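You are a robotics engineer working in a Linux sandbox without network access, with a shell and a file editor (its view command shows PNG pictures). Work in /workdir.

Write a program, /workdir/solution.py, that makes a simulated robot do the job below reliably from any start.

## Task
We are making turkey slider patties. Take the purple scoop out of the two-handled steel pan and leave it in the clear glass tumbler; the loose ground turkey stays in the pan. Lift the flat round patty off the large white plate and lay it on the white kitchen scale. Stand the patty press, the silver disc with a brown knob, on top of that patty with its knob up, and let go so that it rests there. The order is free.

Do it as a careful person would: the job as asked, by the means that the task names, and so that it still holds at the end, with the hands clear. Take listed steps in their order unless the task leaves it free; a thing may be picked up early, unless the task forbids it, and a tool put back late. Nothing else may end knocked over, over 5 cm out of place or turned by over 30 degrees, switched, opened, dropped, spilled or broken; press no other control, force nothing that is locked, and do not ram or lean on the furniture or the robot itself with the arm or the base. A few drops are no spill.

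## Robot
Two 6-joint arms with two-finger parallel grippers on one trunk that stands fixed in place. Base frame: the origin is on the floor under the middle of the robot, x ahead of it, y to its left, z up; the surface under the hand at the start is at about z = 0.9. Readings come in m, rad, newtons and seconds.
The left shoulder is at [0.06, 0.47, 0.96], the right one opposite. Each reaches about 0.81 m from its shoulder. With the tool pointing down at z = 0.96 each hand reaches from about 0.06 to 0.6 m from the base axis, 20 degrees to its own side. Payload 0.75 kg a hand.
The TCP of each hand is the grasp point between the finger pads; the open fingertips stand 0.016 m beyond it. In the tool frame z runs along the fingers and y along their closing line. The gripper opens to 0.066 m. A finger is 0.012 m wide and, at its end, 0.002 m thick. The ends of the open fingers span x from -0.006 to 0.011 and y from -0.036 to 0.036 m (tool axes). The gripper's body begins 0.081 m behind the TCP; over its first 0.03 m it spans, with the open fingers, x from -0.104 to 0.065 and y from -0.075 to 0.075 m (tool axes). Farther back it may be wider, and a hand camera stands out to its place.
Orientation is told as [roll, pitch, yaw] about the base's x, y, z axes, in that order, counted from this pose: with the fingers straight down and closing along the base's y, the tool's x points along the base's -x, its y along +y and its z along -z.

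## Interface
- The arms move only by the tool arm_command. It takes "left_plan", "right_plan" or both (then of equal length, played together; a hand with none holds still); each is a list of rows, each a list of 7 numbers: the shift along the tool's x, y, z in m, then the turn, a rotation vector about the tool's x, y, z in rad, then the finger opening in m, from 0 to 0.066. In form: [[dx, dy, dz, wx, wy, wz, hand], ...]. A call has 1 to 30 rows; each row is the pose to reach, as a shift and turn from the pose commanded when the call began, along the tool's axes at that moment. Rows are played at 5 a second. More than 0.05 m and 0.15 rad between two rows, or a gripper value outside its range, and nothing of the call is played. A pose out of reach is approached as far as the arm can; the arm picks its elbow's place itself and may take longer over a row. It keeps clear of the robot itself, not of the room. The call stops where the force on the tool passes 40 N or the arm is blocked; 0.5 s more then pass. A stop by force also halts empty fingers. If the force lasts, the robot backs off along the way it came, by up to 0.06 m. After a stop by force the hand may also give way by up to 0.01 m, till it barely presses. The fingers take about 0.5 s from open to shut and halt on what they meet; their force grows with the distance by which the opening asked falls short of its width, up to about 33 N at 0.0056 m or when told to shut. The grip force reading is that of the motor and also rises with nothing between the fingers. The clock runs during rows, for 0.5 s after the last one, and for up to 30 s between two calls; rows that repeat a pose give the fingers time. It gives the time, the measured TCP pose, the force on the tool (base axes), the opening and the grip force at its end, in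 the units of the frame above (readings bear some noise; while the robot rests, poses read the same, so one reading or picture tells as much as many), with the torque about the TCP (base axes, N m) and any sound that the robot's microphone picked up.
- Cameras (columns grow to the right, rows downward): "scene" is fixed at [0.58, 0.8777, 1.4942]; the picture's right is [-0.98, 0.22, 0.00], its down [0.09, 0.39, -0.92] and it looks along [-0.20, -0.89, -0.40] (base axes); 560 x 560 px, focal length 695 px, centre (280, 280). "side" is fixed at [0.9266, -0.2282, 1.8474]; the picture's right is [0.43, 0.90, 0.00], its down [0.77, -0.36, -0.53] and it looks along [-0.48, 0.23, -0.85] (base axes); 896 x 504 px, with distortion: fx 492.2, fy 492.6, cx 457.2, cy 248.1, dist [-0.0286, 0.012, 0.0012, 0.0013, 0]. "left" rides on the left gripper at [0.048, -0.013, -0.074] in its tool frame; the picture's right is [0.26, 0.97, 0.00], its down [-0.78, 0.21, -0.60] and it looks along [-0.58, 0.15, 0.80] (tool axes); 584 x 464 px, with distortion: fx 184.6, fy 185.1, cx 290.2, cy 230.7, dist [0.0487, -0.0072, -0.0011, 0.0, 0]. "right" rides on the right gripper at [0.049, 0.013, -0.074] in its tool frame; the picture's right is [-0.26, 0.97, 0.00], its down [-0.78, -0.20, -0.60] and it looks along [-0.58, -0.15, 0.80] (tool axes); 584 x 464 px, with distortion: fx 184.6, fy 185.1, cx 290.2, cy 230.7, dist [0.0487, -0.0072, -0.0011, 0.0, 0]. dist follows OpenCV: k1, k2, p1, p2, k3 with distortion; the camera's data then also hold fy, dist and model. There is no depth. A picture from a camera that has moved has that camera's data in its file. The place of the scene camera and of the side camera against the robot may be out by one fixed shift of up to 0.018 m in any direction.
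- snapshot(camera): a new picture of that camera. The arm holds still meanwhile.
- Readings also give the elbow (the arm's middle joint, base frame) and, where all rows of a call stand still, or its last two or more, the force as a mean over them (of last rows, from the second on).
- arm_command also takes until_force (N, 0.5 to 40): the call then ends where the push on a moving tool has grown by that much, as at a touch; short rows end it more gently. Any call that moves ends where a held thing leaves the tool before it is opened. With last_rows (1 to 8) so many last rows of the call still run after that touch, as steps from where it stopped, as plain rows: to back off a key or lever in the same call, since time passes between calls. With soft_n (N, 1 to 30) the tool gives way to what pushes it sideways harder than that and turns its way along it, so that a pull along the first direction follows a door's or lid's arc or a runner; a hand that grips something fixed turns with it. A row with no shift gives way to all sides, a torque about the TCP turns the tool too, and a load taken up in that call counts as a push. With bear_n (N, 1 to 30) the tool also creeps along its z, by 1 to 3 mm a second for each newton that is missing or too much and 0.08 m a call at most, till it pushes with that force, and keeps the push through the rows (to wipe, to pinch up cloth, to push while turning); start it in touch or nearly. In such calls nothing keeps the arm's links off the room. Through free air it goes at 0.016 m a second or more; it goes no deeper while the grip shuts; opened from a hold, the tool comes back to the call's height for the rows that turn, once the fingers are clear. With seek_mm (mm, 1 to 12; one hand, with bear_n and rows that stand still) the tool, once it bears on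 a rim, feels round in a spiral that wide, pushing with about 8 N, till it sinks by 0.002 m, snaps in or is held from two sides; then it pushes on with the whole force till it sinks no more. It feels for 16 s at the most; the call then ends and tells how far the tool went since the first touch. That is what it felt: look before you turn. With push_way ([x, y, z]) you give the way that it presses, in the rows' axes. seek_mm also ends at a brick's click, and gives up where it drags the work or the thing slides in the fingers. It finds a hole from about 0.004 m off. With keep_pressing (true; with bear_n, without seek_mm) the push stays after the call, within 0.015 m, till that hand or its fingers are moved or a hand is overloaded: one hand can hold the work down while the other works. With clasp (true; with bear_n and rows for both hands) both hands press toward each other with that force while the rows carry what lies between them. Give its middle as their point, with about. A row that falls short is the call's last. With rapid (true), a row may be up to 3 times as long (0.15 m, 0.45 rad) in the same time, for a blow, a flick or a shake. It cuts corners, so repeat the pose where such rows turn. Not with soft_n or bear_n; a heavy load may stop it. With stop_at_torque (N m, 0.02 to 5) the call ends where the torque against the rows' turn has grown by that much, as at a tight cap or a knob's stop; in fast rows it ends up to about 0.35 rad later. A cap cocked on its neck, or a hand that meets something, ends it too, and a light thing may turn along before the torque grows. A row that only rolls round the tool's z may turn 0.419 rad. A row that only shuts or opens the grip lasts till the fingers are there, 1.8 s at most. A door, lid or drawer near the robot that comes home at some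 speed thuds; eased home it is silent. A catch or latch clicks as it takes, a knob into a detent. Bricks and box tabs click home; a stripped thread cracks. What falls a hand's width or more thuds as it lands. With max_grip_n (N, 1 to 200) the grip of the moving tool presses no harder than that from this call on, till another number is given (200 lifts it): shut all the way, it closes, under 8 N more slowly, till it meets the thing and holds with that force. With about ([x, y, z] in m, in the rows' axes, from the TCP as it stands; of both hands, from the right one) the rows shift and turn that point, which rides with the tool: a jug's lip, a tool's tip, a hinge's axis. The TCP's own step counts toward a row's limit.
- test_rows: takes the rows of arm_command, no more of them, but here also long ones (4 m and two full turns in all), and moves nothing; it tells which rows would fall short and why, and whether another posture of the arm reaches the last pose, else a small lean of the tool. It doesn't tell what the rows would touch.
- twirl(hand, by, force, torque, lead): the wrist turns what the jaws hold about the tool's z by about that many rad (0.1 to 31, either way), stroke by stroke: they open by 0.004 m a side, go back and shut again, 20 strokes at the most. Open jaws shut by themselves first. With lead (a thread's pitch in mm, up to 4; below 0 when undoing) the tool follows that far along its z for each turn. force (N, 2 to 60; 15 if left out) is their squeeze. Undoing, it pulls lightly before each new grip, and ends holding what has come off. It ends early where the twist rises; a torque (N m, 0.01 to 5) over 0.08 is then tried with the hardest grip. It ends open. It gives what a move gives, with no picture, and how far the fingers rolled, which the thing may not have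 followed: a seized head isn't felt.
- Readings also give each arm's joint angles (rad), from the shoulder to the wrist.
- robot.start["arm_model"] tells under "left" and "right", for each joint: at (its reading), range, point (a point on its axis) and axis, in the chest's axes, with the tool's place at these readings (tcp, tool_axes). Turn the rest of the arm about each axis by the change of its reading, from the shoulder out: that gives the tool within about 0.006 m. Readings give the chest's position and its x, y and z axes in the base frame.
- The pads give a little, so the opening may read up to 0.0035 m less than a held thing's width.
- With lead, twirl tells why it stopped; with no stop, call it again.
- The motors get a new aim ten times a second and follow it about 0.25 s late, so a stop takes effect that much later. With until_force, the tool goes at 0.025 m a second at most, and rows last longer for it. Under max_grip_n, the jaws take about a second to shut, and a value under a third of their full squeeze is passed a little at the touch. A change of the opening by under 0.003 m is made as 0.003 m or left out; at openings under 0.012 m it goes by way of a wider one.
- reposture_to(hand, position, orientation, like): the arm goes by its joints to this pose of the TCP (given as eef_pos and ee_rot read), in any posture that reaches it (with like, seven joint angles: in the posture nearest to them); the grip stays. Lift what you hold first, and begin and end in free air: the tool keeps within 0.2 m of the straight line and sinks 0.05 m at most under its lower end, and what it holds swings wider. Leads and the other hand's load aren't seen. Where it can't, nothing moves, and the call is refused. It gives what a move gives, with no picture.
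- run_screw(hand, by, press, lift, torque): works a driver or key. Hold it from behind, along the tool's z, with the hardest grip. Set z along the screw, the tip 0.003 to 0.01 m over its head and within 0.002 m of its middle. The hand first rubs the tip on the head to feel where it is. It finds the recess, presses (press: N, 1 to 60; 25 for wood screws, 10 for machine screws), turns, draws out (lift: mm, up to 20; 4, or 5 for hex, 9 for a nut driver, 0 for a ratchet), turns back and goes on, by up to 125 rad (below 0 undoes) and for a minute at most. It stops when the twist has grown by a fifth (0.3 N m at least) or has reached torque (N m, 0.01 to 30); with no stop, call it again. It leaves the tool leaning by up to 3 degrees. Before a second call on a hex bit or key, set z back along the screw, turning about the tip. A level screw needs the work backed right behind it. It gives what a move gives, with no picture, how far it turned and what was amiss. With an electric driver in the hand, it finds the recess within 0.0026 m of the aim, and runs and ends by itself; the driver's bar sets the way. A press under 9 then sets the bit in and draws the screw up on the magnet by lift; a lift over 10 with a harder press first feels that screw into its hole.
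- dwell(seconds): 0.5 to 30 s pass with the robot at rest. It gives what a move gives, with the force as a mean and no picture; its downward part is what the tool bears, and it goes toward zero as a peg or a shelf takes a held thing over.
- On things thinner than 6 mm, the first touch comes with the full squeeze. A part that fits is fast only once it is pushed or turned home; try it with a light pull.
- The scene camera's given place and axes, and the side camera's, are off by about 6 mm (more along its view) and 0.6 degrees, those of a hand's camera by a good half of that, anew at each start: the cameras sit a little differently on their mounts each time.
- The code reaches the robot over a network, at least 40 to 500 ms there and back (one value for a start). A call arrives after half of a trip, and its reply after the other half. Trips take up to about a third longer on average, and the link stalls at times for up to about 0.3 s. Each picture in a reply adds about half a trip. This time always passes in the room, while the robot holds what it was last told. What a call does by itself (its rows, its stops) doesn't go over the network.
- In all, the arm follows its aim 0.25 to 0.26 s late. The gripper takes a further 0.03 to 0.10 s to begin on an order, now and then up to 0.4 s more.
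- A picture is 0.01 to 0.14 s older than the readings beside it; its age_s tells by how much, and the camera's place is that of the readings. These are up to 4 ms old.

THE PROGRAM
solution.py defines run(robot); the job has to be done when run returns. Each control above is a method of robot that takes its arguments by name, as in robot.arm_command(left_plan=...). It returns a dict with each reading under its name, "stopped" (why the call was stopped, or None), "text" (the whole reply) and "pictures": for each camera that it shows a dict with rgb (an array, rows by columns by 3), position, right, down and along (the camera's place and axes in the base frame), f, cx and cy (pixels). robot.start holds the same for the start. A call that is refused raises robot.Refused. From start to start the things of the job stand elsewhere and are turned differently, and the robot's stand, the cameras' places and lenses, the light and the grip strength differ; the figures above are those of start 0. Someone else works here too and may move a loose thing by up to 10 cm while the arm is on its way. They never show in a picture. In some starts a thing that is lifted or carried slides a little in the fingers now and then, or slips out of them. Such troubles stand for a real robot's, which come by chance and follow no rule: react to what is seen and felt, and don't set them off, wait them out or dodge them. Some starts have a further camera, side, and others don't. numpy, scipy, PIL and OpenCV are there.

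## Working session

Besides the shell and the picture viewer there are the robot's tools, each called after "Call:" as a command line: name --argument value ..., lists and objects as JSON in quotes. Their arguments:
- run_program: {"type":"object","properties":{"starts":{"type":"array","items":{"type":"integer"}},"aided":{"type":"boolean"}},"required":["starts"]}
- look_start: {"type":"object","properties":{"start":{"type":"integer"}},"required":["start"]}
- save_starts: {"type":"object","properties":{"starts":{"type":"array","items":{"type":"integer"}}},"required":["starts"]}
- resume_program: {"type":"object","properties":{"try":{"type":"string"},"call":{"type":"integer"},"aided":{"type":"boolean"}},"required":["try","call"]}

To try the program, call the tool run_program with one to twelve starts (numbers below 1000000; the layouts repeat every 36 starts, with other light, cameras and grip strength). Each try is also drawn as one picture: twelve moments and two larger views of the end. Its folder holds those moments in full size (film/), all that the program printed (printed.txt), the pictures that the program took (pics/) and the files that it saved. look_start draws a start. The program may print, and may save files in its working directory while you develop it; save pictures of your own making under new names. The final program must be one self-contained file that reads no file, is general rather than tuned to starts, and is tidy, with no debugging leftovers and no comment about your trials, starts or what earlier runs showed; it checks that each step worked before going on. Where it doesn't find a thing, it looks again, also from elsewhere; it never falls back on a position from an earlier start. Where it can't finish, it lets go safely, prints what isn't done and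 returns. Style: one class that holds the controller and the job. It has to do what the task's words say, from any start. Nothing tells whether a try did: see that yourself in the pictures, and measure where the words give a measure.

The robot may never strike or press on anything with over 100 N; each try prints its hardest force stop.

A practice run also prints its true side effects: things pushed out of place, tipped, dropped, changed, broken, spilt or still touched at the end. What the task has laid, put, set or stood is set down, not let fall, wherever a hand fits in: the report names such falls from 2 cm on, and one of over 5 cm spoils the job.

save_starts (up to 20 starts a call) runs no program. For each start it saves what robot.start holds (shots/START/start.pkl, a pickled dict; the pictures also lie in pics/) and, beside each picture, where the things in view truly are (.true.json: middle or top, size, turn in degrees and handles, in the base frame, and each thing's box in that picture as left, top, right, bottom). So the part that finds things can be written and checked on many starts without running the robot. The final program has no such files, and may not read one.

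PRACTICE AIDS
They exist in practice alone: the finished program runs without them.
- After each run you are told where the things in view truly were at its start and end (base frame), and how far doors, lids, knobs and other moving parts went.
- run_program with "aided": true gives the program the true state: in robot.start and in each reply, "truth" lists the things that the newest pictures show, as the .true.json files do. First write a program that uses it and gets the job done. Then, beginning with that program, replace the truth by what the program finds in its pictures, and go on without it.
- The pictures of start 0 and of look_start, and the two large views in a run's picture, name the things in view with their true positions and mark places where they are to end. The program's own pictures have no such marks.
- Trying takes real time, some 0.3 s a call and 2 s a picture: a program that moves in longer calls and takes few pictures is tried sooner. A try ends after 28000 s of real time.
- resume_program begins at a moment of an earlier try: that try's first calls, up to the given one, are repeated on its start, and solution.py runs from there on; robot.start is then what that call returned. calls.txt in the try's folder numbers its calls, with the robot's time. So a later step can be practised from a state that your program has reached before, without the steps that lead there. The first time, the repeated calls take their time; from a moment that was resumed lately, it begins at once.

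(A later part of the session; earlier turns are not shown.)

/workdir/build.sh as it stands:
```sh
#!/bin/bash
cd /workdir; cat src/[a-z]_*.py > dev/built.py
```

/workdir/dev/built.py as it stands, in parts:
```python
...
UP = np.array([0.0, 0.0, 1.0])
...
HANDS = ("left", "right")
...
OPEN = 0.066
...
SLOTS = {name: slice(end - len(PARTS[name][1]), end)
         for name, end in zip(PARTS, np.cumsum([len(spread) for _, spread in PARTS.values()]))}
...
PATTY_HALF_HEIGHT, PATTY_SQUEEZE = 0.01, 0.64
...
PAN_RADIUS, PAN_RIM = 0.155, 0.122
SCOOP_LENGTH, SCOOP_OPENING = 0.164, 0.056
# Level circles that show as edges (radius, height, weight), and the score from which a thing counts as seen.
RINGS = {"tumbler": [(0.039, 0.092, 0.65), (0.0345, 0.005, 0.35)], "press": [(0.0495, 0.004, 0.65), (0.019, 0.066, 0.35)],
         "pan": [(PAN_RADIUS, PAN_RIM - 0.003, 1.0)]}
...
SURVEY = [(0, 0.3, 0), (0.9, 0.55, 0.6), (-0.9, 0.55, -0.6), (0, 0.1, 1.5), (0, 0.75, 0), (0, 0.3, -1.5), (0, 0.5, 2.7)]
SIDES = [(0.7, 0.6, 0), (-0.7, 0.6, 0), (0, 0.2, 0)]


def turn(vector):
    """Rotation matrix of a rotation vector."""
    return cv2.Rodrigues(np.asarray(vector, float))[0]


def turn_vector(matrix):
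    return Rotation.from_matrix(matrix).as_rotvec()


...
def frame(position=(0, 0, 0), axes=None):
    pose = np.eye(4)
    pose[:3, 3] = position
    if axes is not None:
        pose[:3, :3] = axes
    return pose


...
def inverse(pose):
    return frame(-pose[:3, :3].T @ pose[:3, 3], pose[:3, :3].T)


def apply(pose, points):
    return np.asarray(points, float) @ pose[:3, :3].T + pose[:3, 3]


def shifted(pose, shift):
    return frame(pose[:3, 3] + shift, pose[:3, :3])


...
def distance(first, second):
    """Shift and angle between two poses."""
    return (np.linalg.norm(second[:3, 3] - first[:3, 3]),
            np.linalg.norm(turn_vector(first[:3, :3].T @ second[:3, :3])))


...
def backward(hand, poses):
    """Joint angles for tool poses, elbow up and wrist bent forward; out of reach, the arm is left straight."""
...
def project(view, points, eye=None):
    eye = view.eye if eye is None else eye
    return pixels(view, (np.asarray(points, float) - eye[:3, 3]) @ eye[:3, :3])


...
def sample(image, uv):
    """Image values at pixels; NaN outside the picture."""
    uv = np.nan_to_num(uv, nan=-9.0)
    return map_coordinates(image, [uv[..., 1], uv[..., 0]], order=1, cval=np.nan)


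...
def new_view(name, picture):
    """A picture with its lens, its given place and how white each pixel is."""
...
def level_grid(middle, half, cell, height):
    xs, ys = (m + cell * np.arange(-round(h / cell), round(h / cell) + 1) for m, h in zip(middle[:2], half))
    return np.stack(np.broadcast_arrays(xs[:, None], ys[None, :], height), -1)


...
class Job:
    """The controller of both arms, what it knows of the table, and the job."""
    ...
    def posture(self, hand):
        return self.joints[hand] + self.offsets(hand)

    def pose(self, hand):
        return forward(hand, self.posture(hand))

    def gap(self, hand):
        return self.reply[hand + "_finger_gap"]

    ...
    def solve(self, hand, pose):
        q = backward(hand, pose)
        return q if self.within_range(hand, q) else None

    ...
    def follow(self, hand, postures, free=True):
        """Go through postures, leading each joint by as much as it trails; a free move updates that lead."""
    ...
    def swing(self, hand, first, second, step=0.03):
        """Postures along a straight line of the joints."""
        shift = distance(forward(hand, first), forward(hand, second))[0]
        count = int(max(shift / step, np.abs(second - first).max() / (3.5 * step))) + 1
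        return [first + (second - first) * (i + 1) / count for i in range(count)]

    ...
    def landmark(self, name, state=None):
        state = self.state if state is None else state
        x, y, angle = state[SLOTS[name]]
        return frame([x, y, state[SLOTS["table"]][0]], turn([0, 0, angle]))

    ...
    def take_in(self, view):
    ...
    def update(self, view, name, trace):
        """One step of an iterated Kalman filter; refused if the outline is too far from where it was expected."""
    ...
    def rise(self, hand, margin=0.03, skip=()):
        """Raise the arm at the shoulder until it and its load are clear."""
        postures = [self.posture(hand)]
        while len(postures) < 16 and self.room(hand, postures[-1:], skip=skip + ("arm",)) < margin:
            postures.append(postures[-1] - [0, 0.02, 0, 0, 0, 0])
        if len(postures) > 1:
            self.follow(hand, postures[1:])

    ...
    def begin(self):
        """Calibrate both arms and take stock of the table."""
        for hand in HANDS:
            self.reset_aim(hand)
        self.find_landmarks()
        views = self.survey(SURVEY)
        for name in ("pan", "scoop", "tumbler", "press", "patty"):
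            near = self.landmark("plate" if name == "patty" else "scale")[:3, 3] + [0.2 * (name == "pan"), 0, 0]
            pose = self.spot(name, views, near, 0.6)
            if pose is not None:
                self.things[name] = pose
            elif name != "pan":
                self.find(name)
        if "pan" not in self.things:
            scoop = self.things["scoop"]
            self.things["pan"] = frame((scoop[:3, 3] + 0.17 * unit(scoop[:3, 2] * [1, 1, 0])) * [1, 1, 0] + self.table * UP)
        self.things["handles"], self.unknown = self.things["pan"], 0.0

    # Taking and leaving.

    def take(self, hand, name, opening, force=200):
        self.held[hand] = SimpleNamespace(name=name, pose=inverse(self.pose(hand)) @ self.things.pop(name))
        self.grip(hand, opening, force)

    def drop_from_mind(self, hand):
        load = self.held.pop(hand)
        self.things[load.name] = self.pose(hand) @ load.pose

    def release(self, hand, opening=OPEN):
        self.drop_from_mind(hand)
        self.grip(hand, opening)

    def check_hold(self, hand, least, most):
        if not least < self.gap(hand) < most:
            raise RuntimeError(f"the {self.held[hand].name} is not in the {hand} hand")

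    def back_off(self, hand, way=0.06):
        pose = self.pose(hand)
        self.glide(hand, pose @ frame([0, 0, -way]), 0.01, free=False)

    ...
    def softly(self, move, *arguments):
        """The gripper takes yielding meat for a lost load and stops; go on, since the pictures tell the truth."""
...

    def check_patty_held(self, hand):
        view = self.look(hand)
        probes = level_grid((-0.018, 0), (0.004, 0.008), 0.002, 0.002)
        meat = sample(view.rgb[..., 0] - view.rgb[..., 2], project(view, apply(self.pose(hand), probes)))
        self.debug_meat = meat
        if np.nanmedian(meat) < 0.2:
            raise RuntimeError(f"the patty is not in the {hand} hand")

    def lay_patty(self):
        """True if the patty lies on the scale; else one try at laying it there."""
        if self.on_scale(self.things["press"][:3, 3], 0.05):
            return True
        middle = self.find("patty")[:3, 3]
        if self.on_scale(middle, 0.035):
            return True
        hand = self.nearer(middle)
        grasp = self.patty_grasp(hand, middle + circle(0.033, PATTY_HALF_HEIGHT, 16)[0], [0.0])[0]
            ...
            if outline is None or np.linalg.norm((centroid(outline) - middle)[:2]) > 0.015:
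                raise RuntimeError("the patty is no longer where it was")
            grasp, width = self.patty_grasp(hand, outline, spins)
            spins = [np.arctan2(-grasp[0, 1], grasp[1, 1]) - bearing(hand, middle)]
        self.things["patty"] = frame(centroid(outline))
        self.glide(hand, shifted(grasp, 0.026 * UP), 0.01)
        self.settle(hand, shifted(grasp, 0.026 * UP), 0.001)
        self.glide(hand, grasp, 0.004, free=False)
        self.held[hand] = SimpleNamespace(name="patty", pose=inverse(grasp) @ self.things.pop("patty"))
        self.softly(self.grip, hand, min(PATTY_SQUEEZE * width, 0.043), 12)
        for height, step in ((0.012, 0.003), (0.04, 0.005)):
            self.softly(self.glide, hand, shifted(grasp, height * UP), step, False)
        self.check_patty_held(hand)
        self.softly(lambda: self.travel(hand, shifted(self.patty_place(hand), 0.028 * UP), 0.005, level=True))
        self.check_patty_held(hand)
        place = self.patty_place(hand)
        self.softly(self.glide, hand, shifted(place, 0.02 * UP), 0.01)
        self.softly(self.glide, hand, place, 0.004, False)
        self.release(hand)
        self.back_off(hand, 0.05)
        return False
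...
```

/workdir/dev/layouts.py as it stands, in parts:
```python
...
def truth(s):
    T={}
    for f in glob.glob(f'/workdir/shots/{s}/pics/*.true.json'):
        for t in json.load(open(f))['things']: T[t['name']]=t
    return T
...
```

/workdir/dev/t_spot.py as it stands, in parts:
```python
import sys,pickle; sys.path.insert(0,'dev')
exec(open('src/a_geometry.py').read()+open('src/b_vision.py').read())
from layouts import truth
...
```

```bash
cd /workdir; cat > src/h_run.py <<'E'

    # The whole job.

    def put_back(self, hand):
        """Set a load down where it was taken from."""
        source = self.held[hand].source
        self.softly(self.travel, hand, shifted(source, 0.03 * UP), 0.005, self.held[hand].name != "scoop", ("pan", "handles"))
        self.softly(self.glide, hand, source, 0.004, False)
        self.release(hand)
        self.back_off(hand)

    def recover(self, keep=()):
        """After a mishap: give up a load that is gone, set down one that is still held, and get the hands clear."""
        for hand in HANDS:
            if hand in self.held and not self.holds(hand):
                self.release(hand)
            elif hand in self.held and self.held[hand].name not in keep:
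                self.put_back(hand)
            self.rise(hand)

    def attempt(self, step, *arguments):
        try:
            return step(*arguments)
        except (RuntimeError, self.robot.Refused) as trouble:
            print(f"{step.__name__}: {trouble}")
            return None

    def persist(self, step):
        """Repeat a step until it is seen to be done; gives the number of tries that it took, or None."""
        for tries in range(TRIES):
            done = self.attempt(step)
            if done:
                return tries
            if done is None:
                self.attempt(self.recover, ("scoop",))
        self.attempt(self.recover)
        return None

    def run(self):
        steps = {"the patty is not on the scale": self.lay_patty, "the press is not on the patty": self.stand_press,
                 "the scoop is not in the tumbler": self.move_scoop}
        tries = dict.fromkeys(steps)
        if self.persist(self.begin) is not None:
            for _ in range(3):
                tries = {lack: self.persist(step) for lack, step in steps.items()}
                if not any(tries.values()):
                    break
        for hand in HANDS:
            if hand in self.held:
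                self.attempt(self.release, hand)
            self.attempt(self.rise, hand)
            self.attempt(self.park, hand)
        lacks = [lack for lack, count in tries.items() if count is None]
        print("Not done: " + "; ".join(lacks) if lacks else "Done.")


def run(robot):
    Job(robot).run()
E
python - <<'E'
p='src/g_job.py'; s=open(p).read()
s=s.replace("""        self.held[hand] = SimpleNamespace(name=name, pose=inverse(self.pose(hand)) @ self.things.pop(name))
        self.grip(hand, opening, force)

    def drop_from_mind(self, hand):
        load = self.held.pop(hand)
        self.things[load.name] = self.pose(hand) @ load.pose

    def release(self, hand, opening=OPEN):
        self.drop_from_mind(hand)
        self.grip(hand, opening)

    def check_hold(self, hand, least, most):
        if not least < self.gap(hand) < most:
            raise RuntimeError(f"the {self.held[hand].name} is not in the {hand} hand")
""","""        tool = self.pose(hand)
        self.held[hand] = SimpleNamespace(name=name, pose=inverse(tool) @ self.things.pop(name), source=tool)
        self.softly(self.grip, hand, opening, force)

    def release(self, hand, opening=OPEN):
        load = self.held.pop(hand)
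        self.things[load.name] = self.pose(hand) @ load.pose
        self.grip(hand, opening)

    def holds(self, hand):
        \"\"\"Whether the load is between the fingers: soft meat by its colour there, anything else by its width.\"\"\"
        name = self.held[hand].name
        if name != "patty":
            return GRIP_WIDTHS[name][0] < self.gap(hand) < GRIP_WIDTHS[name][1]
        view = self.look(hand)
        probes = apply(self.pose(hand), level_grid((-0.018, 0), (0.004, 0.008), 0.002, 0.002))
        return np.nanmedian(sample(view.rgb[..., 0] - view.rgb[..., 2], project(view, probes))) > 0.2

    def check_hold(self, hand):
        if not self.holds(hand):
            raise RuntimeError(f"the {self.held[hand].name} is not in the {hand} hand")
""")
a=s.index("    def check_patty_held"); b=s.index("    def lay_patty")
s=s[:a]+s[b:]
s=s.replace("self.check_patty_held(hand)","self.check_hold(hand)")
import re
s=re.sub(r"check_hold\((\w+), [0-9.]+, [0-9.]+\)",r"check_hold(\1)",s)
s=s.replace("""        self.held[hand] = SimpleNamespace(name="patty", pose=inverse(grasp) @ self.things.pop("patty"))
        self.softly(self.grip, hand, min(PATTY_SQUEEZE * width, 0.043), 12)
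""","""        self.take(hand, "patty", min(PATTY_SQUEEZE * width, 0.043), 12)
""")
open(p,'w').write(s)
p='src/a_geometry.py'; s=open(p).read()
s=s.replace("""SCOOP_LENGTH, SCOOP_OPENING = 0.164, 0.056
""","""SCOOP_LENGTH, SCOOP_OPENING = 0.164, 0.056
GRIP_WIDTHS = {"press": (0.028, 0.045), "scoop": (0.003, 0.032)}
""").replace("""SIDES = [(0.7, 0.6, 0), (-0.7, 0.6, 0), (0, 0.2, 0)]
""","""SIDES = [(0.7, 0.6, 0), (-0.7, 0.6, 0), (0, 0.2, 0)]
TRIES = 6
""")
open(p,'w').write(s)
p='src/f_finding.py'; s=open(p).read()
s=s.replace("""self.things["handles"], self.unknown = self.things["pan"], 0.0
""","""self.things["handles"], self.unknown = self.things["pan"], 0.0
        return True
""")
open(p,'w').write(s)
E
cat > dev/devjob.py <<'E'
import sys,pickle,time,functools,traceback; sys.path.insert(0,'/workdir/dev')
from built import *
import built
np.set_printoptions(precision=4,suppress=True,linewidth=220)
NAMES={'press':'patty press','tumbler':'tumbler','scoop':'purple portion scoop','scale':'kitchen scale','plate':'white patty plate'}
class Counted:
    def __init__(s,r): s.r=r; s.calls=0; s.start=r.start; s.Refused=r.Refused
    def __getattr__(s,n):
        f=getattr(s.r,n)
        def g(**k): s.calls+=1; return f(**k)
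        return g
class Dev(Job):
    def __init__(s,robot,resume=None,quiet=True):
        if quiet: sys.stdout=open('log.txt','w',buffering=1)
        pickle.dump(robot.start,open('start.pkl','wb')); s.truth={}; s.n=0; s.tag=''; s.nm=0
        robot=Counted(robot)
        if resume:
            s.__dict__.update(pickle.load(open('/workdir/runs/'+resume,'rb'))); s.robot=robot; robot.calls=s.calls
        else: super().__init__(robot)
    def mark(s,name,**more):
        s.more=more; s.calls=s.robot.calls; s.nm+=1; print('MARK',f'mark_{s.nm:02d}_{name}.pkl',s.robot.calls,'t',s.reply['time_s'])
        pickle.dump({k:v for k,v in s.__dict__.items() if k!='robot'},open(f'mark_{s.nm:02d}_{name}.pkl','wb'))
    def note(s,r):
        super().note(r); s.tr(r)
        if r.get('stopped'): print('   STOP',r['stopped'])
        if 'sound' in r.get('text',''): print('   SOUND',[l for l in r['text'].splitlines() if 'sound' in l])
    def tr(s,r):
        for t in r.get('truth',[]): s.truth[t['name']]=t
    def look(s,name,tag=None):
        r=s.robot.snapshot(camera=name); s.tr(r); d=r['pictures'][name]
        v=s.take_in(new_view(name,d)); tag=tag or s.tag
        pickle.dump(dict(cam=name,pic=d,tag=tag,read={k:x for k,x in s.reply.items() if k not in('pictures','text','truth')},truth=dict(s.truth),eye=v.eye,hidden=np.packbits(v.hidden),state=s.state.copy(),things=dict(s.things),held=dict(s.held),q=dict(s.joints),tool={h:s.pose(h) for h in HANDS}),open(f'snap{s.n:03d}_{name}_{tag}.pkl','wb'))
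        print(f'    look {s.n} {name} {tag} {v.found} play {np.round(np.degrees(s.state[SLOTS["play"]]),1)}'); s.n+=1
        return v
    def mine(s,n):
        if n=='patty': n=next((k for k in s.truth if 'patty' in k and 'plate' not in k and 'press' not in k),None)
        else: n=NAMES.get(n)
        if n not in s.truth or 'kitchen scale' not in s.truth: return None
        k=s.truth['kitchen scale']
        return apply(s.landmark('scale')@inverse(frame([*k['centre'][:2],0.9],turn([0,0,np.radians(k['yaw'])]))),s.truth[n]['centre'])
    def cmp(s,n,pose):
        t=s.mine(n)
        if pose is None: return 'None'
        p=apply(pose,{'scoop':[-0.0065,0,0.082],'press':[0,0,0.0375],'tumbler':[0,0,0.046],'patty':[0,0,0.009]}.get(n,[0,0,0]))
        return f'{p} z{np.round(pose[:3,2],2)}'+('' if t is None else f' miss {np.round((p-t)*1e3,1)}')
    def spot(s,name,views,near,half):
        t=time.process_time(); p=super().spot(name,views,near,half); print(f'   spot {name} n={len(views)} half {half} -> {s.cmp(name,p)} ({time.process_time()-t:.1f}s)'); return p
    def show(s,h,tag,goal=None):
        p=s.pose(h); e='' if goal is None else f'err {np.round((p[:3,3]-goal[:3,3])*1e3,1)} {np.round(np.degrees(turn_vector(p[:3,:3]@goal[:3,:3].T)),1)}'
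        print(f"   {tag:7s} {h[0]} t={s.reply['time_s']} {p[:3,3]} {e} gap {s.gap(h)} gf {s.reply[h+'_grip_force']} F {s.reply[h+'_force']} q {np.round(s.joints[h],2)}")
    def glide(s,h,goal,*a,**k):
        try: super().glide(h,goal,*a,**k)
        finally: s.show(h,'glide',goal)
    def travel(s,h,goal,*a,**k):
        try: super().travel(h,goal,*a,**k)
        finally:
            if h in s.held or goal[2,3]<1.15: s.show(h,'travel',goal)
    def grip(s,h,*a,**k):
        try: super().grip(h,*a,**k)
        finally: s.show(h,'grip')
    def holds(s,h):
        r=super().holds(h); print('   holds',h,s.held[h].name,r,s.gap(h)); return r
    def sight_scoop(s,h):
        a=s.held[h].pose; v=super().sight_scoop(h); b=s.held[h].pose
        print('   in hand moved',np.round(np.array(distance(a,b))*[1e3,57.3],1),'bowl by',np.round(1e3*np.linalg.norm(apply(a,[0,0,.137])-apply(b,[0,0,.137])),1),s.cmp('scoop',s.pose(h)@b)); return v
    def attempt(s,step,*a):
        s.tag=step.__name__
        if step.__name__ in('begin','lay_patty','stand_press','move_scoop'): s.mark(step.__name__)
        print('STEP',step.__name__); r=super().attempt(step,*a); print('  ->',r); return r
    def jump(s,h,goal):
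        q=s.solve(h,goal); assert q is not None,(goal,backward(h,goal)); s.follow(h,s.swing(h,s.posture(h),q))
def guarded(f):
    def g(robot):
        try: f(robot)
        except Exception: print(traceback.format_exc()); raise
    return g
E
cat > solution.py <<'E'
import sys; sys.path.insert(0,'/workdir/dev')
from devjob import *
@guarded
def run(robot):
    built.TRIES=3
    Dev(robot).run()
E
./build.sh; python -c "
import sys; sys.path.insert(0,'dev'); import devjob"; cat shots/0/pics/000_side.true.json | head -c 1500
```

```text
{"time_s": 0.0, "things": [{"name": "purple portion scoop", "centre": [0.654, -0.123, 0.984], "size": [0.164, 0.049, 0.026], "yaw": 45.0, "tilt": 54, "foot_top_z": [0.909, 1.059], "box": [410, 342, 469, 395]}, {"name": "tumbler", "centre": [0.469, 0.105, 0.946], "size": [0.08, 0.078, 0.092], "yaw": -35.0, "tilt": 0, "foot_top_z": [0.9, 0.992], "box": [483, 225, 522, 277]}, {"name": "turkey patty", "centre": [0.45, -0.38, 0.915], "corners": [[0.482, -0.37, 0.909], [0.442, -0.346, 0.916], [0.416, -0.384, 0.916], [0.459, -0.41, 0.909]], "top_z": 0.924, "box": [262, 325, 297, 358]}, {"name": "kitchen scale pan", "top": [0.37, -0.112, 0.918], "size": [0.146, 0.14], "yaw": 0.0}, {"name": "patty press", "centre": [0.305, 0.119, 0.937], "size": [0.098, 0.098, 0.075], "yaw": -180.0, "tilt": 0, "foot_top_z": [0.9, 0.975], "box": [451, 183, 493, 225]}, {"name": "kitchen scale", "centre": [0.37, -0.13, 0.909], "size": [0.17, 0.22, 0.018], "yaw": 0.0, "tilt": 0, "foot_top_z": [0.9, 0.918], "box": [325, 219, 442, 313]}, {"name": "kitchen scale tare button", "centre": [0.425, -0.216, 0.919], "handles": [[0.425, -0.216, 0.921]], "moves": "slides", "axis": [0.0, 0.0, -1.0], "now": -0.0, "shut_open": [0.0, 0.002], "box": [349, 294, 358, 303]}, {"name": "white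 patty plate", "centre": [0.45, -0.38, 0.912], "size": [0.254, 0.254, 0.023], "yaw": -90.0, "tilt": 0, "foot_top_z": [0.9, 0.923], "box": [213, 283, 343, 405]}]}
```

Call:
run_program --starts '[0]' --aided true

```text
start 0: the program ran to its end; ended at 668 s after 267 calls; force stops 0; side effects: none; picture: runs/025_start0/film.png
truly, at the start (base frame, m): purple portion scoop middle [0.654, -0.123, 0.984], turned 45.0 degrees; tumbler middle [0.469, 0.105, 0.946], turned -35.0 degrees; turkey patty middle [0.45, -0.38, 0.915]; kitchen scale pan top [0.37, -0.112, 0.918], turned 0.0 degrees; patty press middle [0.305, 0.119, 0.937], turned -180.0 degrees; kitchen scale middle [0.37, -0.13, 0.909], turned 0.0 degrees; kitchen scale tare button middle [0.425, -0.216, 0.919], slid to -0.0 (shut 0.0, open 0.002); white patty plate middle [0.45, -0.38, 0.912], turned -90.0 degrees
truly, at the end (base frame, m): purple portion scoop middle [0.456, 0.097, 0.986], turned 9.0 degrees; tumbler middle [0.469, 0.105, 0.946], turned -35.0 degrees; turkey patty middle [0.37, -0.111, 0.926]; kitchen scale pan top [0.37, -0.112, 0.918], turned 0.0 degrees; patty press middle [0.366, -0.116, 0.972], turned 162.0 degrees; white patty plate middle [0.45, -0.38, 0.912], turned -90.0 degrees
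truly, parts that move: kitchen scale tare button slides from 0 (shut) to 2 (open) mm: -0 at the start, -0 to -0 on the way, -0 at the end
```

View /workdir/runs/025_start0/film.png

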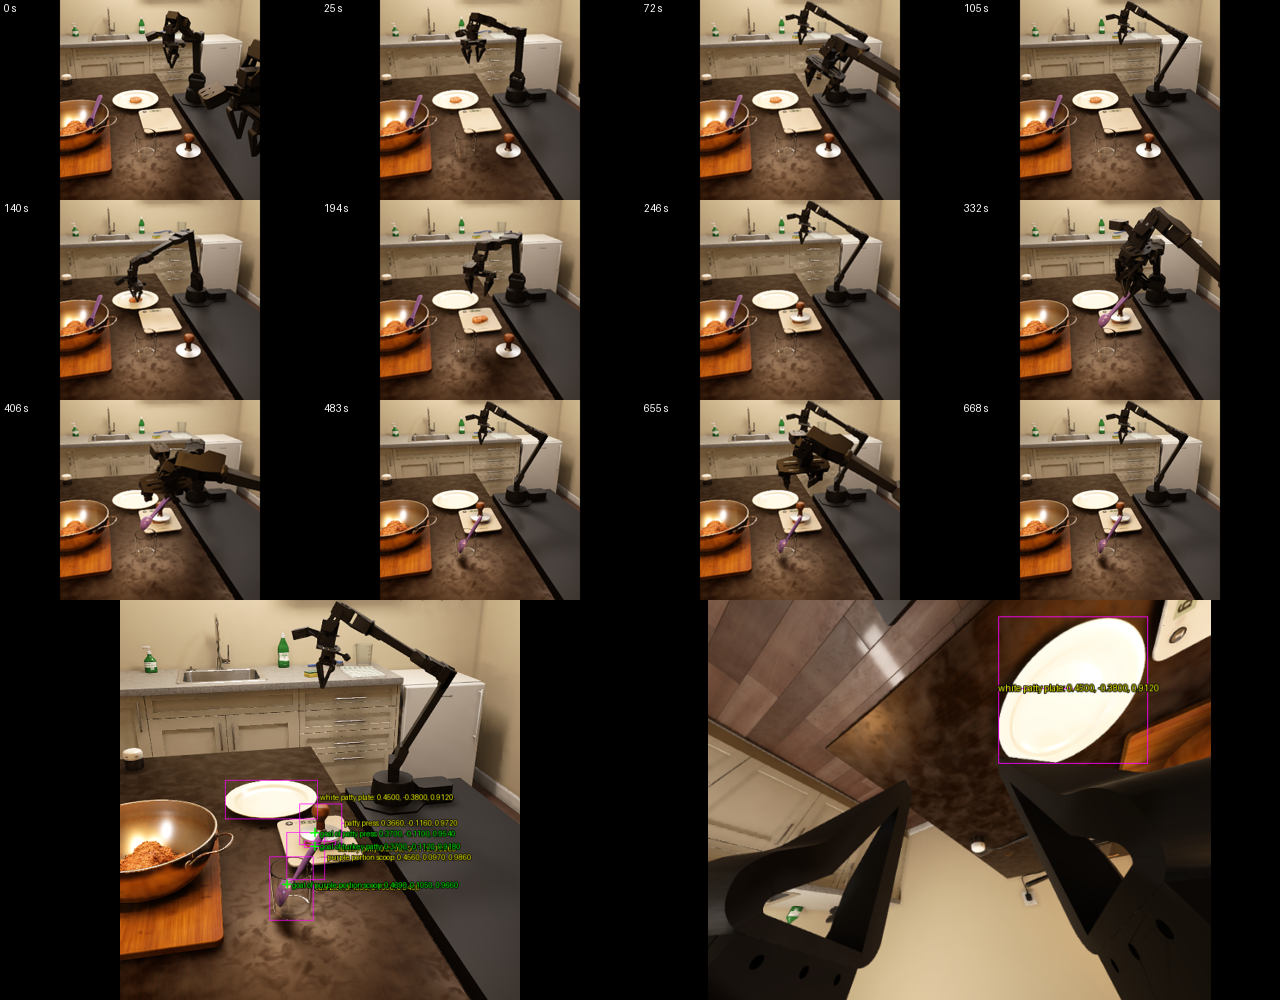

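```bash
cd /workdir; cut -c1-220 runs/025_start0/log.txt
```

```text
MARK mark_01_begin.pkl 0 t 0.0
STEP begin
    look 0 right begin ['plate', 'scale'] play [ 0.  0.  0. -0. -0. -0.]
    look 1 right begin ['plate', 'scale'] play [0.  0.  0.  0.  0.2 0.1]
    look 2 right begin ['plate', 'scale'] play [-0.  -0.1 -0.1  0.   0.   0.1]
    look 3 right begin ['plate', 'scale'] play [-0.   0.1  0.1 -0.   0.1  0. ]
    look 4 right begin ['plate', 'scale'] play [-0.  -0.  -0.   0.   0.   0.1]
    look 5 right begin ['plate', 'scale'] play [ 0.   0.1 -0.  -0.1 -0.1 -0.1]
    look 6 right begin ['plate', 'scale'] play [ 0.   0.  -0.  -0.1  0.1  0. ]
    look 7 right begin ['plate', 'scale'] play [-0.   0.   0.  -0.1 -0.1 -0. ]
    look 8 left begin ['plate', 'scale'] play [ 0.  0. -0. -0. -0. -0.]
    look 9 left begin ['scale'] play [ 0.   0.   0.   0.1 -0.   0.1]
    look 10 left begin ['plate', 'scale'] play [-0.  -0.  -0.  -0.1  0.  -0.1]
    look 11 left begin ['plate', 'scale'] play [-0.   0.  -0.  -0.1 -0.  -0.1]
    look 12 left begin ['scale', 'plate'] play [ 0.  0.  0. -0.  0.  0.]
    look 13 left begin ['scale'] play [ 0.  -0.  -0.   0.1 -0.   0. ]
    look 14 left begin ['scale', 'plate'] play [ 0.   0.  -0.  -0.1 -0.  -0. ]
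    look 15 scene begin ['scale', 'plate'] play [0. 0. 0. 0. 0. 0.]
    look 16 side begin ['scale', 'plate'] play [0. 0. 0. 0. 0. 0.]
   spot pan n=16 half 0.6 -> [ 0.7544 -0.0583  0.8975] z[0. 0. 1.] (0.4s)
   spot scoop n=16 half 0.6 -> [ 0.6667 -0.1259  0.9931] z[ 0.46  0.42 -0.78] miss [10.3  5.2 11.6] (1.8s)
   spot tumbler n=16 half 0.6 -> [0.4744 0.1007 0.9435] z[0. 0. 1.] miss [1.5 2.6 0. ] (1.4s)
   spot press n=16 half 0.6 -> [0.3084 0.1137 0.937 ] z[0. 0. 1.] miss [-0.5  0.6  2.5] (5.8s)
   spot patty n=16 half 0.6 -> [ 0.4481 -0.3882  0.9125] z[0. 0. 1.] miss [-2.7 -1.4  0. ] (0.0s)
  -> True
MARK mark_02_lay_patty.pkl 42 t 104.6
STEP lay_patty
    look 17 right lay_patty ['plate'] play [-0.  -0.  -0.1 -0.1 -0.1 -0. ]
   spot patty n=1 half 0.12 -> [ 0.4503 -0.3867  0.9126] z[0. 0. 1.] miss [-0.5  0.   0. ] (0.0s)
   travel  r t=122.3 [ 0.4505 -0.3862  0.9963] err [-0.8  0.3 -0.3] [ 0.  -0.1 -0. ] gap 0.066 gf 0.0 F [-14.9, -2.7, -4.8] q [ 0.19  0.14  1.6   0.09  1.39 -0.06]
    look 18 right lay_patty ['plate'] play [-0.1 -0.  -0.  -0.1 -0.1 -0. ]
   travel  r t=124.5 [ 0.4506 -0.3837  0.996 ] err [-0.4  0.9 -0.7] [-0.1 -0.  -0.1] gap 0.066 gf 0.1 F [-14.9, -3.9, -5.5] q [ 0.2   0.14  1.6   0.08  1.39 -0.05]
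    look 19 right lay_patty ['plate'] play [-0.   0.  -0.  -0.1 -0.1 -0. ]
   glide   r t=127.3 [ 0.4523 -0.3839  0.946 ] err [ 1.2  0.6 -1.9] [-0.1 -0.1  0.2] gap 0.066 gf 0.1 F [2.0, -0.3, 6.0] q [ 0.2   0.18  1.71  0.08  1.23 -0.05]
   glide   r t=128.7 [ 0.4509 -0.3844  0.9451] err [-0.2  0.1 -2.7] [-0.1  0.4  0. ] gap 0.066 gf 0.0 F [7.9, 1.7, -0.3] q [ 0.2   0.18  1.71  0.08  1.24 -0.05]
   glide   r t=130.1 [ 0.449  -0.3852  0.9451] err [-2.1 -0.8 -2.7] [-0.3  0.9  0. ] gap 0.066 gf 0.0 F [2.2, 0.6, -2.9] q [ 0.2   0.18  1.71  0.08  1.25 -0.05]
   glide   r t=131.4 [ 0.452  -0.3845  0.9472] err [ 0.9  0.  -0.6] [ 0.   0.2 -0.3] gap 0.066 gf 0.0 F [-2.4, -0.2, -6.4] q [ 0.2   0.18  1.71  0.09  1.24 -0.05]
   glide   r t=132.7 [ 0.4514 -0.383   0.9458] err [ 0.2  1.4 -2. ] [-0.2  0.2  0.4] gap 0.066 gf 0.0 F [14.7, 2.4, 0.1] q [ 0.2   0.18  1.71  0.08  1.24 -0.05]
   glide   r t=134.1 [ 0.4496 -0.3837  0.9468] err [-1.6  0.8 -1. ] [-0.2  0.5  0.1] gap 0.066 gf 0.0 F [16.4, 5.1, -1.5] q [ 0.2   0.18  1.71  0.08  1.25 -0.05]
   glide   r t=136.6 [ 0.4506 -0.3858  0.9241] err [-0.5 -1.3  2.3] [ 0.1 -0.  -0.2] gap 0.066 gf 0.0 F [0.3, -0.3, 8.4] q [ 0.2   0.2   1.76  0.09  1.16 -0.05]
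   STOP stopped in row 2 (right hand): the held thing left the tool; the commanded pose is now the measured one
   grip    r t=141.0 [ 0.4502 -0.3888  0.9218]  gap 0.0413 gf 1.4 F [-4.0, -0.9, -2.5] q [ 0.19  0.21  1.77  0.08  1.16 -0.06]
   grip    r t=142.6 [ 0.4508 -0.389   0.922 ]  gap 0.0416 gf 1.7 F [11.3, 2.7, 3.3] q [ 0.19  0.2   1.77  0.08  1.16 -0.06]
   glide   r t=144.7 [ 0.4504 -0.3848  0.9333] err [-0.7 -0.3 -0.5] [0.  0.2 0.1] gap 0.0413 gf 0.7 F [1.9, -0.6, -9.4] q [ 0.2   0.19  1.74  0.09  1.2  -0.06]
   glide   r t=147.1 [ 0.4505 -0.3848  0.9609] err [-0.7 -0.3 -0.9] [-0.1  0.2 -0.4] gap 0.0413 gf 0.6 F [1.0, -0.1, -9.1] q [ 0.2   0.17  1.68  0.09  1.28 -0.05]
    look 20 right lay_patty ['plate'] play [-0.1  0.  -0.  -0.1 -0.1 -0. ]
   holds right patty True 0.0413
   travel  r t=151.7 [ 0.3734 -0.1211  0.9631] err [ 0.6 -3.5  0.2] [ 0.   0.1 -0.3] gap 0.0413 gf 0.2 F [-12.7, -14.9, -5.8] q [0.82 0.39 1.34 0.09 1.4  0.54]
    look 21 right lay_patty ['scale'] play [-0.1  0.1  0.1 -0.1 -0.  -0.1]
   holds right patty True 0.0413
   glide   r t=153.8 [ 0.3728 -0.1188  0.9523] err [-0.1 -1.2 -2.6] [-0.3  0.4  0.1] gap 0.0413 gf 0.5 F [2.6, 1.3, 6.1] q [0.83 0.41 1.35 0.09 1.38 0.54]
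   glide   r t=156.0 [ 0.372  -0.1157  0.9362] err [-0.9  1.9  1.3] [-0.  -0.   0.4] gap 0.0413 gf 0.4 F [5.0, 2.4, 8.5] q [0.83 0.42 1.38 0.09 1.32 0.54]
   grip    r t=157.7 [ 0.3714 -0.1161  0.9349]  gap 0.066 gf 0.0 F [0.5, 2.9, 6.5] q [0.83 0.42 1.39 0.09 1.32 0.55]
   glide   r t=160.1 [ 0.3722 -0.1152  0.9839] err [ 0.6  0.7 -1. ] [-0.2  0.1 -0. ] gap 0.066 gf 0.0 F [1.5, 0.4, -8.4] q [0.83 0.4  1.26 0.09 1.48 0.55]
  -> False
MARK mark_03_lay_patty.pkl 68 t 160.1
STEP lay_patty
    look 22 right lay_patty ['scale'] play [-0.   0.   0.1 -0.   0.1  0. ]
   spot patty n=1 half 0.12 -> [ 0.3724 -0.1169  0.9249] z[0. 0. 1.] miss [-0.4  0.1  0. ] (0.0s)
  -> True
MARK mark_04_stand_press.pkl 71 t 163.9
STEP stand_press
    look 23 left stand_press ['scale'] play [-0.   0.1  0.1  0.   0.1  0. ]
    look 24 left stand_press ['scale', 'plate'] play [ 0.  -0.   0.  -0.   0.  -0.1]
    look 25 left stand_press ['scale', 'plate'] play [0.  0.  0.  0.1 0.  0. ]
   spot press n=3 half 0.12 -> [0.3094 0.1147 0.9373] z[0. 0. 1.] miss [0.1 1.3 2.5] (0.4s)
    look 26 right stand_press ['scale'] play [-0.   0.   0.  -0.   0.1  0. ]
   spot patty n=1 half 0.12 -> [ 0.3725 -0.117   0.9248] z[0. 0. 1.] miss [-0.5 -0.1  0. ] (0.0s)
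   travel  r t=198.8 [0.2983 0.0903 1.0152] err [-0.3  0.9  1.7] [-0.3  0.1 -0.1] gap 0.066 gf 0.1 F [-9.6, -23.7, -5.7] q [ 1.15  0.56  0.96  0.08  1.11 -0.05]
    look 27 right stand_press [] play [0. 0. 0. 0. 0. 0.]
   glide   r t=202.2 [0.3085 0.1194 0.9594] err [-1.4  0.6 -1.4] [-0.4  0.2  0.1] gap 0.066 gf 0.0 F [-9.8, -25.3, -3.5] q [ 1.16  0.72  0.87  0.09  1.04 -0.05]
   glide   r t=203.5 [0.3132 0.1192 0.9581] err [ 3.3  0.4 -2.7] [ 0.2 -0.  -0.3] gap 0.066 gf 0.1 F [0.4, 2.8, -0.8] q [ 1.15  0.72  0.88  0.09  1.03 -0.05]
   glide   r t=204.9 [0.306  0.1189 0.956 ] err [-3.8  0.1 -4.8] [-0.7  0.4  0.2] gap 0.066 gf 0.0 F [-3.8, -9.4, -5.2] q [ 1.16  0.72  0.88  0.09  1.04 -0.05]
   glide   r t=206.2 [0.3106 0.118  0.957 ] err [ 0.8 -0.9 -3.9] [-0.7  0.1  0. ] gap 0.066 gf 0.0 F [-3.2, -4.8, -4.2] q [ 1.15  0.72  0.88  0.08  1.04 -0.05]
   glide   r t=207.6 [0.3101 0.1201 0.9583] err [ 0.3  1.2 -2.5] [ 0.1 -0.1  0.1] gap 0.066 gf 0.0 F [6.5, 14.3, 0.9] q [ 1.15  0.72  0.88  0.08  1.03 -0.05]
   glide   r t=208.9 [0.3085 0.1193 0.9564] err [-1.3  0.5 -4.5] [-0.2  0.3  0.1] gap 0.066 gf 0.0 F [9.2, 20.0, -0.5] q [ 1.15  0.72  0.89  0.09  1.03 -0.05]
   grip    r t=210.6 [0.3084 0.1186 0.9566]  gap 0.0361 gf 33.6 F [7.3, 12.0, -0.1] q [ 1.15  0.71  0.89  0.09  1.03 -0.05]
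   holds right press True 0.0361
   glide   r t=213.2 [0.3089 0.1172 0.9859] err [-1.  -1.6 -5. ] [-0.8  0.4  0. ] gap 0.0361 gf 32.3 F [-10.7, -25.2, -8.9] q [ 1.15  0.72  0.78  0.09  1.15 -0.05]
   travel  r t=216.9 [ 0.3752 -0.1149  1.0217] err [1.9 1.1 1.8] [0.  0.  0.1] gap 0.0361 gf 33.3 F [12.1, 14.7, 0.6] q [ 0.83  0.07  1.69  0.09  0.87 -0.06]
    look 28 right stand_press [] play [0. 0. 0. 0. 0. 0.]
   holds right press True 0.0361
   glide   r t=219.1 [ 0.3736 -0.1163  1.0151] err [ 0.3 -0.3  0.3] [ 0.3 -0.1 -0.2] gap 0.0361 gf 33.2 F [12.1, 11.1, -2.5] q [ 0.83  0.06  1.72  0.09  0.84 -0.05]
   glide   r t=221.6 [ 0.3726 -0.1165  0.9948] err [-0.7 -0.4  0. ] [ 0.3 -0.1 -0. ] gap 0.0361 gf 33.4 F [0.3, 1.1, 5.5] q [ 0.83  0.08  1.77  0.09  0.77 -0.06]
   grip    r t=223.4 [ 0.3726 -0.1164  0.9945]  gap 0.066 gf 0.1 F [0.1, -2.2, 4.8] q [ 0.83  0.08  1.77  0.08  0.77 -0.05]
   glide   r t=225.9 [ 0.3514 -0.14    1.0471] err [-1.8 -1.9  0.1] [-0.  -0.2 -0. ] gap 0.066 gf 0.0 F [2.0, 1.8, -8.7] q [ 0.83 -0.06  1.76  0.08  0.92 -0.05]
  -> False
MARK mark_05_stand_press.pkl 98 t 225.9
STEP stand_press
    look 29 right stand_press ['scale'] play [-0.  -0.  -0.  -0.1  0.1 -0. ]
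    look 30 right stand_press ['scale', 'plate'] play [-0.   0.1  0.2  0.1  0.1  0.1]
    look 31 right stand_press ['scale', 'plate'] play [ 0.  -0.  -0.   0.   0.1  0. ]
   spot press n=3 half 0.12 -> [ 0.3694 -0.1189  0.9696] z[0. 0. 1.] miss [ 0.7  2.8 -0.5] (0.4s)
  -> True
MARK mark_06_move_scoop.pkl 105 t 240.8
STEP move_scoop
    look 32 left move_scoop [] play [0. 0. 0. 0. 0. 0.]
    look 33 left move_scoop ['scale', 'plate'] play [-0. -0. -0. -0. -0.  0.]
    look 34 left move_scoop ['scale'] play [ 0.  -0.  -0.  -0.1 -0.1 -0. ]
   spot tumbler n=3 half 0.12 -> [0.4724 0.0997 0.9441] z[0. 0. 1.] miss [-0.7  1.   0. ] (0.0s)
    look 35 right move_scoop [] play [0. 0. 0. 0. 0. 0.]
    look 36 right move_scoop [] play [0. 0. 0. 0. 0. 0.]
    look 37 right move_scoop [] play [0. 0. 0. 0. 0. 0.]
    look 38 scene move_scoop ['scale', 'plate'] play [0. 0. 0. 0. 0. 0.]
    look 39 side move_scoop ['scale', 'plate'] play [0. 0. 0. 0. 0. 0.]
   spot scoop n=5 half 0.12 -> [ 0.6661 -0.1263  0.9929] z[ 0.45  0.42 -0.79] miss [ 9.4  4.1 10.9] (1.0s)
   grip    r t=285.9 [ 0.5758 -0.2074  1.1757]  gap 0.0559 gf 0.1 F [14.7, 7.2, 12.1] q [ 0.45  0.48  0.59  0.11  1.42 -0.09]
   travel  r t=291.4 [ 0.5828 -0.1424  1.0808] err [-0.1 -0.3  4.1] [ 0.2 -0.2 -0.2] gap 0.0559 gf 0.1 F [2.6, 3.4, 6.1] q [ 0.77  0.6   0.87 -0.75  1.21 -1.16]
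    look 40 right move_scoop [] play [0. 0. 0. 0. 0. 0.]
   glide   r t=294.8 [ 0.628  -0.1531  1.0387] err [-0.9  0.8 -2.5] [-0.   0.5 -0.1] gap 0.0559 gf 0.1 F [-22.9, -18.4, -5.3] q [ 0.7   0.73  0.77 -0.72  1.14 -1.2 ]
   glide   r t=296.2 [ 0.6296 -0.1528  1.0342] err [ 0.7  1.1 -6.9] [-0.2  0.1  0.2] gap 0.0559 gf 0.1 F [17.8, 15.1, 2.7] q [ 0.7   0.73  0.79 -0.74  1.12 -1.18]
   glide   r t=297.5 [ 0.6283 -0.1541  1.0332] err [-0.5 -0.2 -8. ] [-0.1  0.7 -0.2] gap 0.0559 gf 0.1 F [-2.5, -0.9, -8.2] q [ 0.69  0.73  0.78 -0.73  1.13 -1.18]
   glide   r t=298.9 [ 0.6285 -0.1542  1.036 ] err [-0.3 -0.3 -5.2] [-0.3  0.5  0. ] gap 0.0559 gf 0.1 F [-1.7, -0.7, -7.5] q [ 0.69  0.73  0.78 -0.73  1.13 -1.19]
   glide   r t=300.2 [ 0.6294 -0.155   1.0414] err [ 0.6 -1.1  0.2] [-0.1 -0.1 -0.3] gap 0.0559 gf 0.1 F [3.6, 3.8, -5.1] q [ 0.69  0.73  0.77 -0.73  1.14 -1.19]
   grip    r t=301.9 [ 0.6297 -0.1551  1.0428]  gap 0.0122 gf 32.9 F [-2.0, -2.5, -2.1] q [ 0.69  0.73  0.76 -0.73  1.14 -1.19]
   holds right scoop True 0.0122
   glide   r t=304.6 [ 0.6167 -0.1692  1.0825] err [ 1.2 -0.8 -0. ] [ 0.3 -0.2 -0.1] gap 0.0122 gf 32.1 F [25.8, 22.3, 6.0] q [ 0.69  0.64  0.8  -0.71  1.17 -1.24]
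   holds right scoop True 0.0122
   travel  r t=317.4 [0.395  0.0956 1.1376] err [ 0.5 -1.1  9.1] [ 0.4 -0.6  0.1] gap 0.0122 gf 32.4 F [13.7, 23.3, 8.4] q [ 1.04  0.48  0.92 -0.03  0.75  2.32]
    look 41 left move_scoop ['scale', 'plate'] play [ 0.   0.  -0.   0.1  0.   0. ]
    look 42 left move_scoop ['scale', 'plate'] play [ 0.  -0.1 -0.   0.   0.  -0.1]
    look 43 left move_scoop ['scale'] play [ 0.  -0.1 -0.   0.1  0.  -0.1]
   holds right scoop True 0.0122
    look 44 scene move_scoop ['scale', 'plate'] play [0. 0. 0. 0. 0. 0.]
    look 45 side move_scoop ['scale', 'plate'] play [0. 0. 0. 0. 0. 0.]
   in hand moved [  6.7 177.8] bowl by 3.6 [0.4436 0.1009 1.0922] z[ 0.69 -0.02 -0.73] miss [-0.8  1.2  1.4]
   spot tumbler n=3 half 0.12 -> [0.4724 0.1007 0.9438] z[0. 0. 1.] miss [-1.   2.2  0. ] (0.0s)
   travel  r t=348.1 [0.4878 0.0184 1.1285] err [ 1.2 -1.2  0.7] [ 0.2 -0.2 -0.2] gap 0.0122 gf 33.1 F [18.5, 21.7, 7.2] q [ 0.84  0.42  1.05  0.05  0.65 -2.22]
    look 46 left move_scoop [] play [0. 0. 0. 0. 0. 0.]
    look 47 left move_scoop ['scale', 'plate'] play [-0.1 -0.1 -0.   0.1  0.1 -0.1]
    look 48 left move_scoop ['scale', 'plate'] play [ 0.  -0.  -0.   0.  -0.1 -0.1]
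   holds right scoop True 0.0122
    look 49 scene move_scoop ['scale', 'plate'] play [0. 0. 0. 0. 0. 0.]
    look 50 side move_scoop ['scale', 'plate'] play [0. 0. 0. 0. 0. 0.]
   in hand moved [5.2 2.2] bowl by 3.1 [0.4815 0.0598 1.0747] z[-0.15  0.65 -0.74] miss [1.4 1.3 1. ]
   spot tumbler n=3 half 0.12 -> None (0.0s)
move_scoop: the tumbler is no longer where it was
  -> None
STEP recover
   holds right scoop True 0.0122
  -> None
MARK mark_07_move_scoop.pkl 156 t 365.4
STEP move_scoop
    look 51 left move_scoop [] play [0. 0. 0. 0. 0. 0.]
    look 52 left move_scoop ['scale'] play [ 0.   0.  -0.  -0.  -0.1 -0. ]
    look 53 left move_scoop ['scale'] play [-0.  -0.  -0.  -0.1 -0.  -0.1]
   spot tumbler n=3 half 0.12 -> [0.4734 0.1017 0.9437] z[0. 0. 1.] miss [0.  3.1 0. ] (0.0s)
   travel  r t=396.6 [0.3914 0.0969 1.1349] err [-0.5 -0.7  3.6] [-0.  0. -0.] gap 0.0122 gf 33.5 F [-5.8, -13.5, -2.9] q [ 1.05  0.46  0.96 -0.03  0.71  2.37]
    look 54 left move_scoop ['plate'] play [ 0.  0.  0.  0.  0. -0.]
    look 55 left move_scoop ['scale', 'plate'] play [ 0.  -0.  -0.  -0.   0.  -0.1]
    look 56 left move_scoop ['scale'] play [ 0.  -0.  -0.   0.  -0.  -0.1]
   holds right scoop True 0.0122
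    look 57 scene move_scoop ['scale', 'plate'] play [0. 0. 0. 0. 0. 0.]
    look 58 side move_scoop ['scale', 'plate'] play [0. 0. 0. 0. 0. 0.]
   in hand moved [5.2 2.2] bowl by 2.9 [0.4395 0.1047 1.0843] z[ 0.66 -0.01 -0.75] miss [-1.   1.9  2.7]
   spot tumbler n=3 half 0.12 -> [0.4734 0.1017 0.9436] z[0. 0. 1.] miss [-0.   3.1  0. ] (0.0s)
   glide   r t=413.1 [0.3967 0.0943 1.1308] err [ 1.1 -0.  -0.5] [ 0.1 -0.2 -0.1] gap 0.0122 gf 33.3 F [-4.2, -5.5, -2.2] q [1.02 0.47 0.95 0.05 0.71 2.29]
   grip    r t=419.8 [0.4357 0.0928 1.0574]  gap 0.0562 gf 0.2 F [-19.6, -22.0, -9.5] q [0.89 0.68 0.75 0.42 0.92 2.2 ]
   glide   r t=421.9 [0.4256 0.0589 1.0904] err [ 1.1  1.5 -0.5] [ 0.  -0.2  0.2] gap 0.0562 gf 0.0 F [19.8, 22.7, 6.9] q [0.86 0.52 0.92 0.44 0.92 2.16]
  -> False
MARK mark_08_move_scoop.pkl 177 t 421.9
STEP move_scoop
    look 59 left move_scoop [] play [0. 0. 0. 0. 0. 0.]
    look 60 left move_scoop ['scale', 'plate'] play [ 0.1  0.   0.1  0.  -0.1  0. ]
    look 61 left move_scoop ['scale', 'plate'] play [-0. -0. -0. -0.  0.  0.]
   spot tumbler n=3 half 0.12 -> None (0.0s)
    look 62 right move_scoop ['scale', 'plate'] play [ 0.1 -0.  -0.   0.   0.1  0.1]
    look 63 right move_scoop ['scale', 'plate'] play [-0.  -0.1 -0.2  0.1  0.1  0. ]
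    look 64 right move_scoop ['scale', 'plate'] play [0.  0.1 0.1 0.  0.1 0.1]
    look 65 left move_scoop ['scale'] play [ 0.  0.  0. -0. -0. -0.]
    look 66 left move_scoop ['scale'] play [-0.1  0.1  0.  -0.  -0.1  0. ]
    look 67 left move_scoop ['scale', 'plate'] play [-0.  -0.  -0.  -0.   0.   0.1]
    look 68 scene move_scoop ['scale', 'plate'] play [0. 0. 0. 0. 0. 0.]
    look 69 side move_scoop ['scale', 'plate'] play [0. 0. 0. 0. 0. 0.]
   spot tumbler n=8 half 0.6 -> [0.4744 0.1017 0.9435] z[0. 0. 1.] miss [0.8 2.9 0. ] (0.5s)
    look 70 left move_scoop [] play [0. 0. 0. 0. 0. 0.]
    look 71 left move_scoop ['scale', 'plate'] play [ 0.1  0.   0.   0.  -0.1  0. ]
    look 72 left move_scoop ['scale', 'plate'] play [-0. -0. -0. -0. -0. -0.]
   spot tumbler n=3 half 0.12 -> None (0.0s)
    look 73 right move_scoop ['scale', 'plate'] play [ 0.  -0.1 -0.1  0.1 -0.   0. ]
    look 74 right move_scoop ['scale', 'plate'] play [ 0.1  0.1  0.   0.  -0.2 -0.1]
    look 75 right move_scoop ['scale', 'plate'] play [ 0.   0.   0.  -0.   0.1  0. ]
    look 76 right move_scoop ['scale', 'plate'] play [ 0.   0.1  0.1 -0.  -0.1 -0. ]
    look 77 left move_scoop ['scale', 'plate'] play [ 0.  0.  0. -0.  0. -0.]
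    look 78 left move_scoop ['scale', 'plate'] play [-0.  0.  0.  0.  0.  0.]
    look 79 left move_scoop ['scale'] play [ 0. -0. -0.  0. -0.  0.]
    look 80 left move_scoop ['scale', 'plate'] play [ 0.   0.1  0.  -0.1  0.   0. ]
    look 81 scene move_scoop ['scale', 'plate'] play [0. 0. 0. 0. 0. 0.]
    look 82 side move_scoop ['scale', 'plate'] play [0. 0. 0. 0. 0. 0.]
   spot tumbler n=10 half 0.6 -> [0.4754 0.1017 0.9431] z[0. 0. 1.] miss [1.6 3.1 0. ] (0.6s)
    look 83 left move_scoop [] play [0. 0. 0. 0. 0. 0.]
    look 84 left move_scoop ['scale', 'plate'] play [ 0.   0.   0.  -0.  -0.1  0. ]
    look 85 left move_scoop ['scale', 'plate'] play [-0.  -0.1 -0.  -0.   0.  -0. ]
   spot tumbler n=3 half 0.12 -> None (0.0s)
move_scoop: the tumbler is not to be seen
  -> None
STEP recover
  -> None
STEP recover
  -> None
MARK mark_09_lay_patty.pkl 242 t 604.1
STEP lay_patty
  -> True
MARK mark_10_stand_press.pkl 242 t 604.1
STEP stand_press
    look 86 right stand_press ['scale'] play [-0.  -0.1 -0.  -0.1  0.1 -0.1]
    look 87 right stand_press ['scale', 'plate'] play [-0.1  0.1  0.2  0.1  0.1  0.1]
    look 88 right stand_press ['scale', 'plate'] play [-0.  -0.  -0.  -0.   0.1  0. ]
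   spot press n=3 half 0.12 -> [ 0.3704 -0.1189  0.9686] z[0. 0. 1.] miss [ 1.2  2.7 -0.5] (0.3s)
  -> True
MARK mark_11_move_scoop.pkl 249 t 623.9
STEP move_scoop
    look 89 left move_scoop [] play [0. 0. 0. 0. 0. 0.]
    look 90 left move_scoop ['scale', 'plate'] play [ 0. -0.  0. -0. -0. -0.]
    look 91 left move_scoop ['scale', 'plate'] play [-0. -0. -0. -0.  0. -0.]
   spot tumbler n=3 half 0.12 -> [0.4734 0.0997 0.9431] z[0. 0. 1.] miss [-0.5  1.1  0. ] (0.0s)
    look 92 left move_scoop [] play [0. 0. 0. 0. 0. 0.]
    look 93 left move_scoop ['scale', 'plate'] play [-0.  -0.  -0.   0.   0.1  0. ]
    look 94 left move_scoop ['scale', 'plate'] play [ 0. -0. -0. -0.  0.  0.]
    look 95 scene move_scoop ['scale', 'plate'] play [0. 0. 0. 0. 0. 0.]
    look 96 side move_scoop ['scale', 'plate'] play [0. 0. 0. 0. 0. 0.]
   spot scoop n=5 half 0.12 -> [0.4609 0.0934 0.9868] z[ 0.59  0.08 -0.8 ] miss [0.1 2.7 3.8] (0.8s)
  -> True
STEP rise
  -> None
STEP park
  -> None
STEP rise
  -> None
STEP park
  -> None
Done.
```

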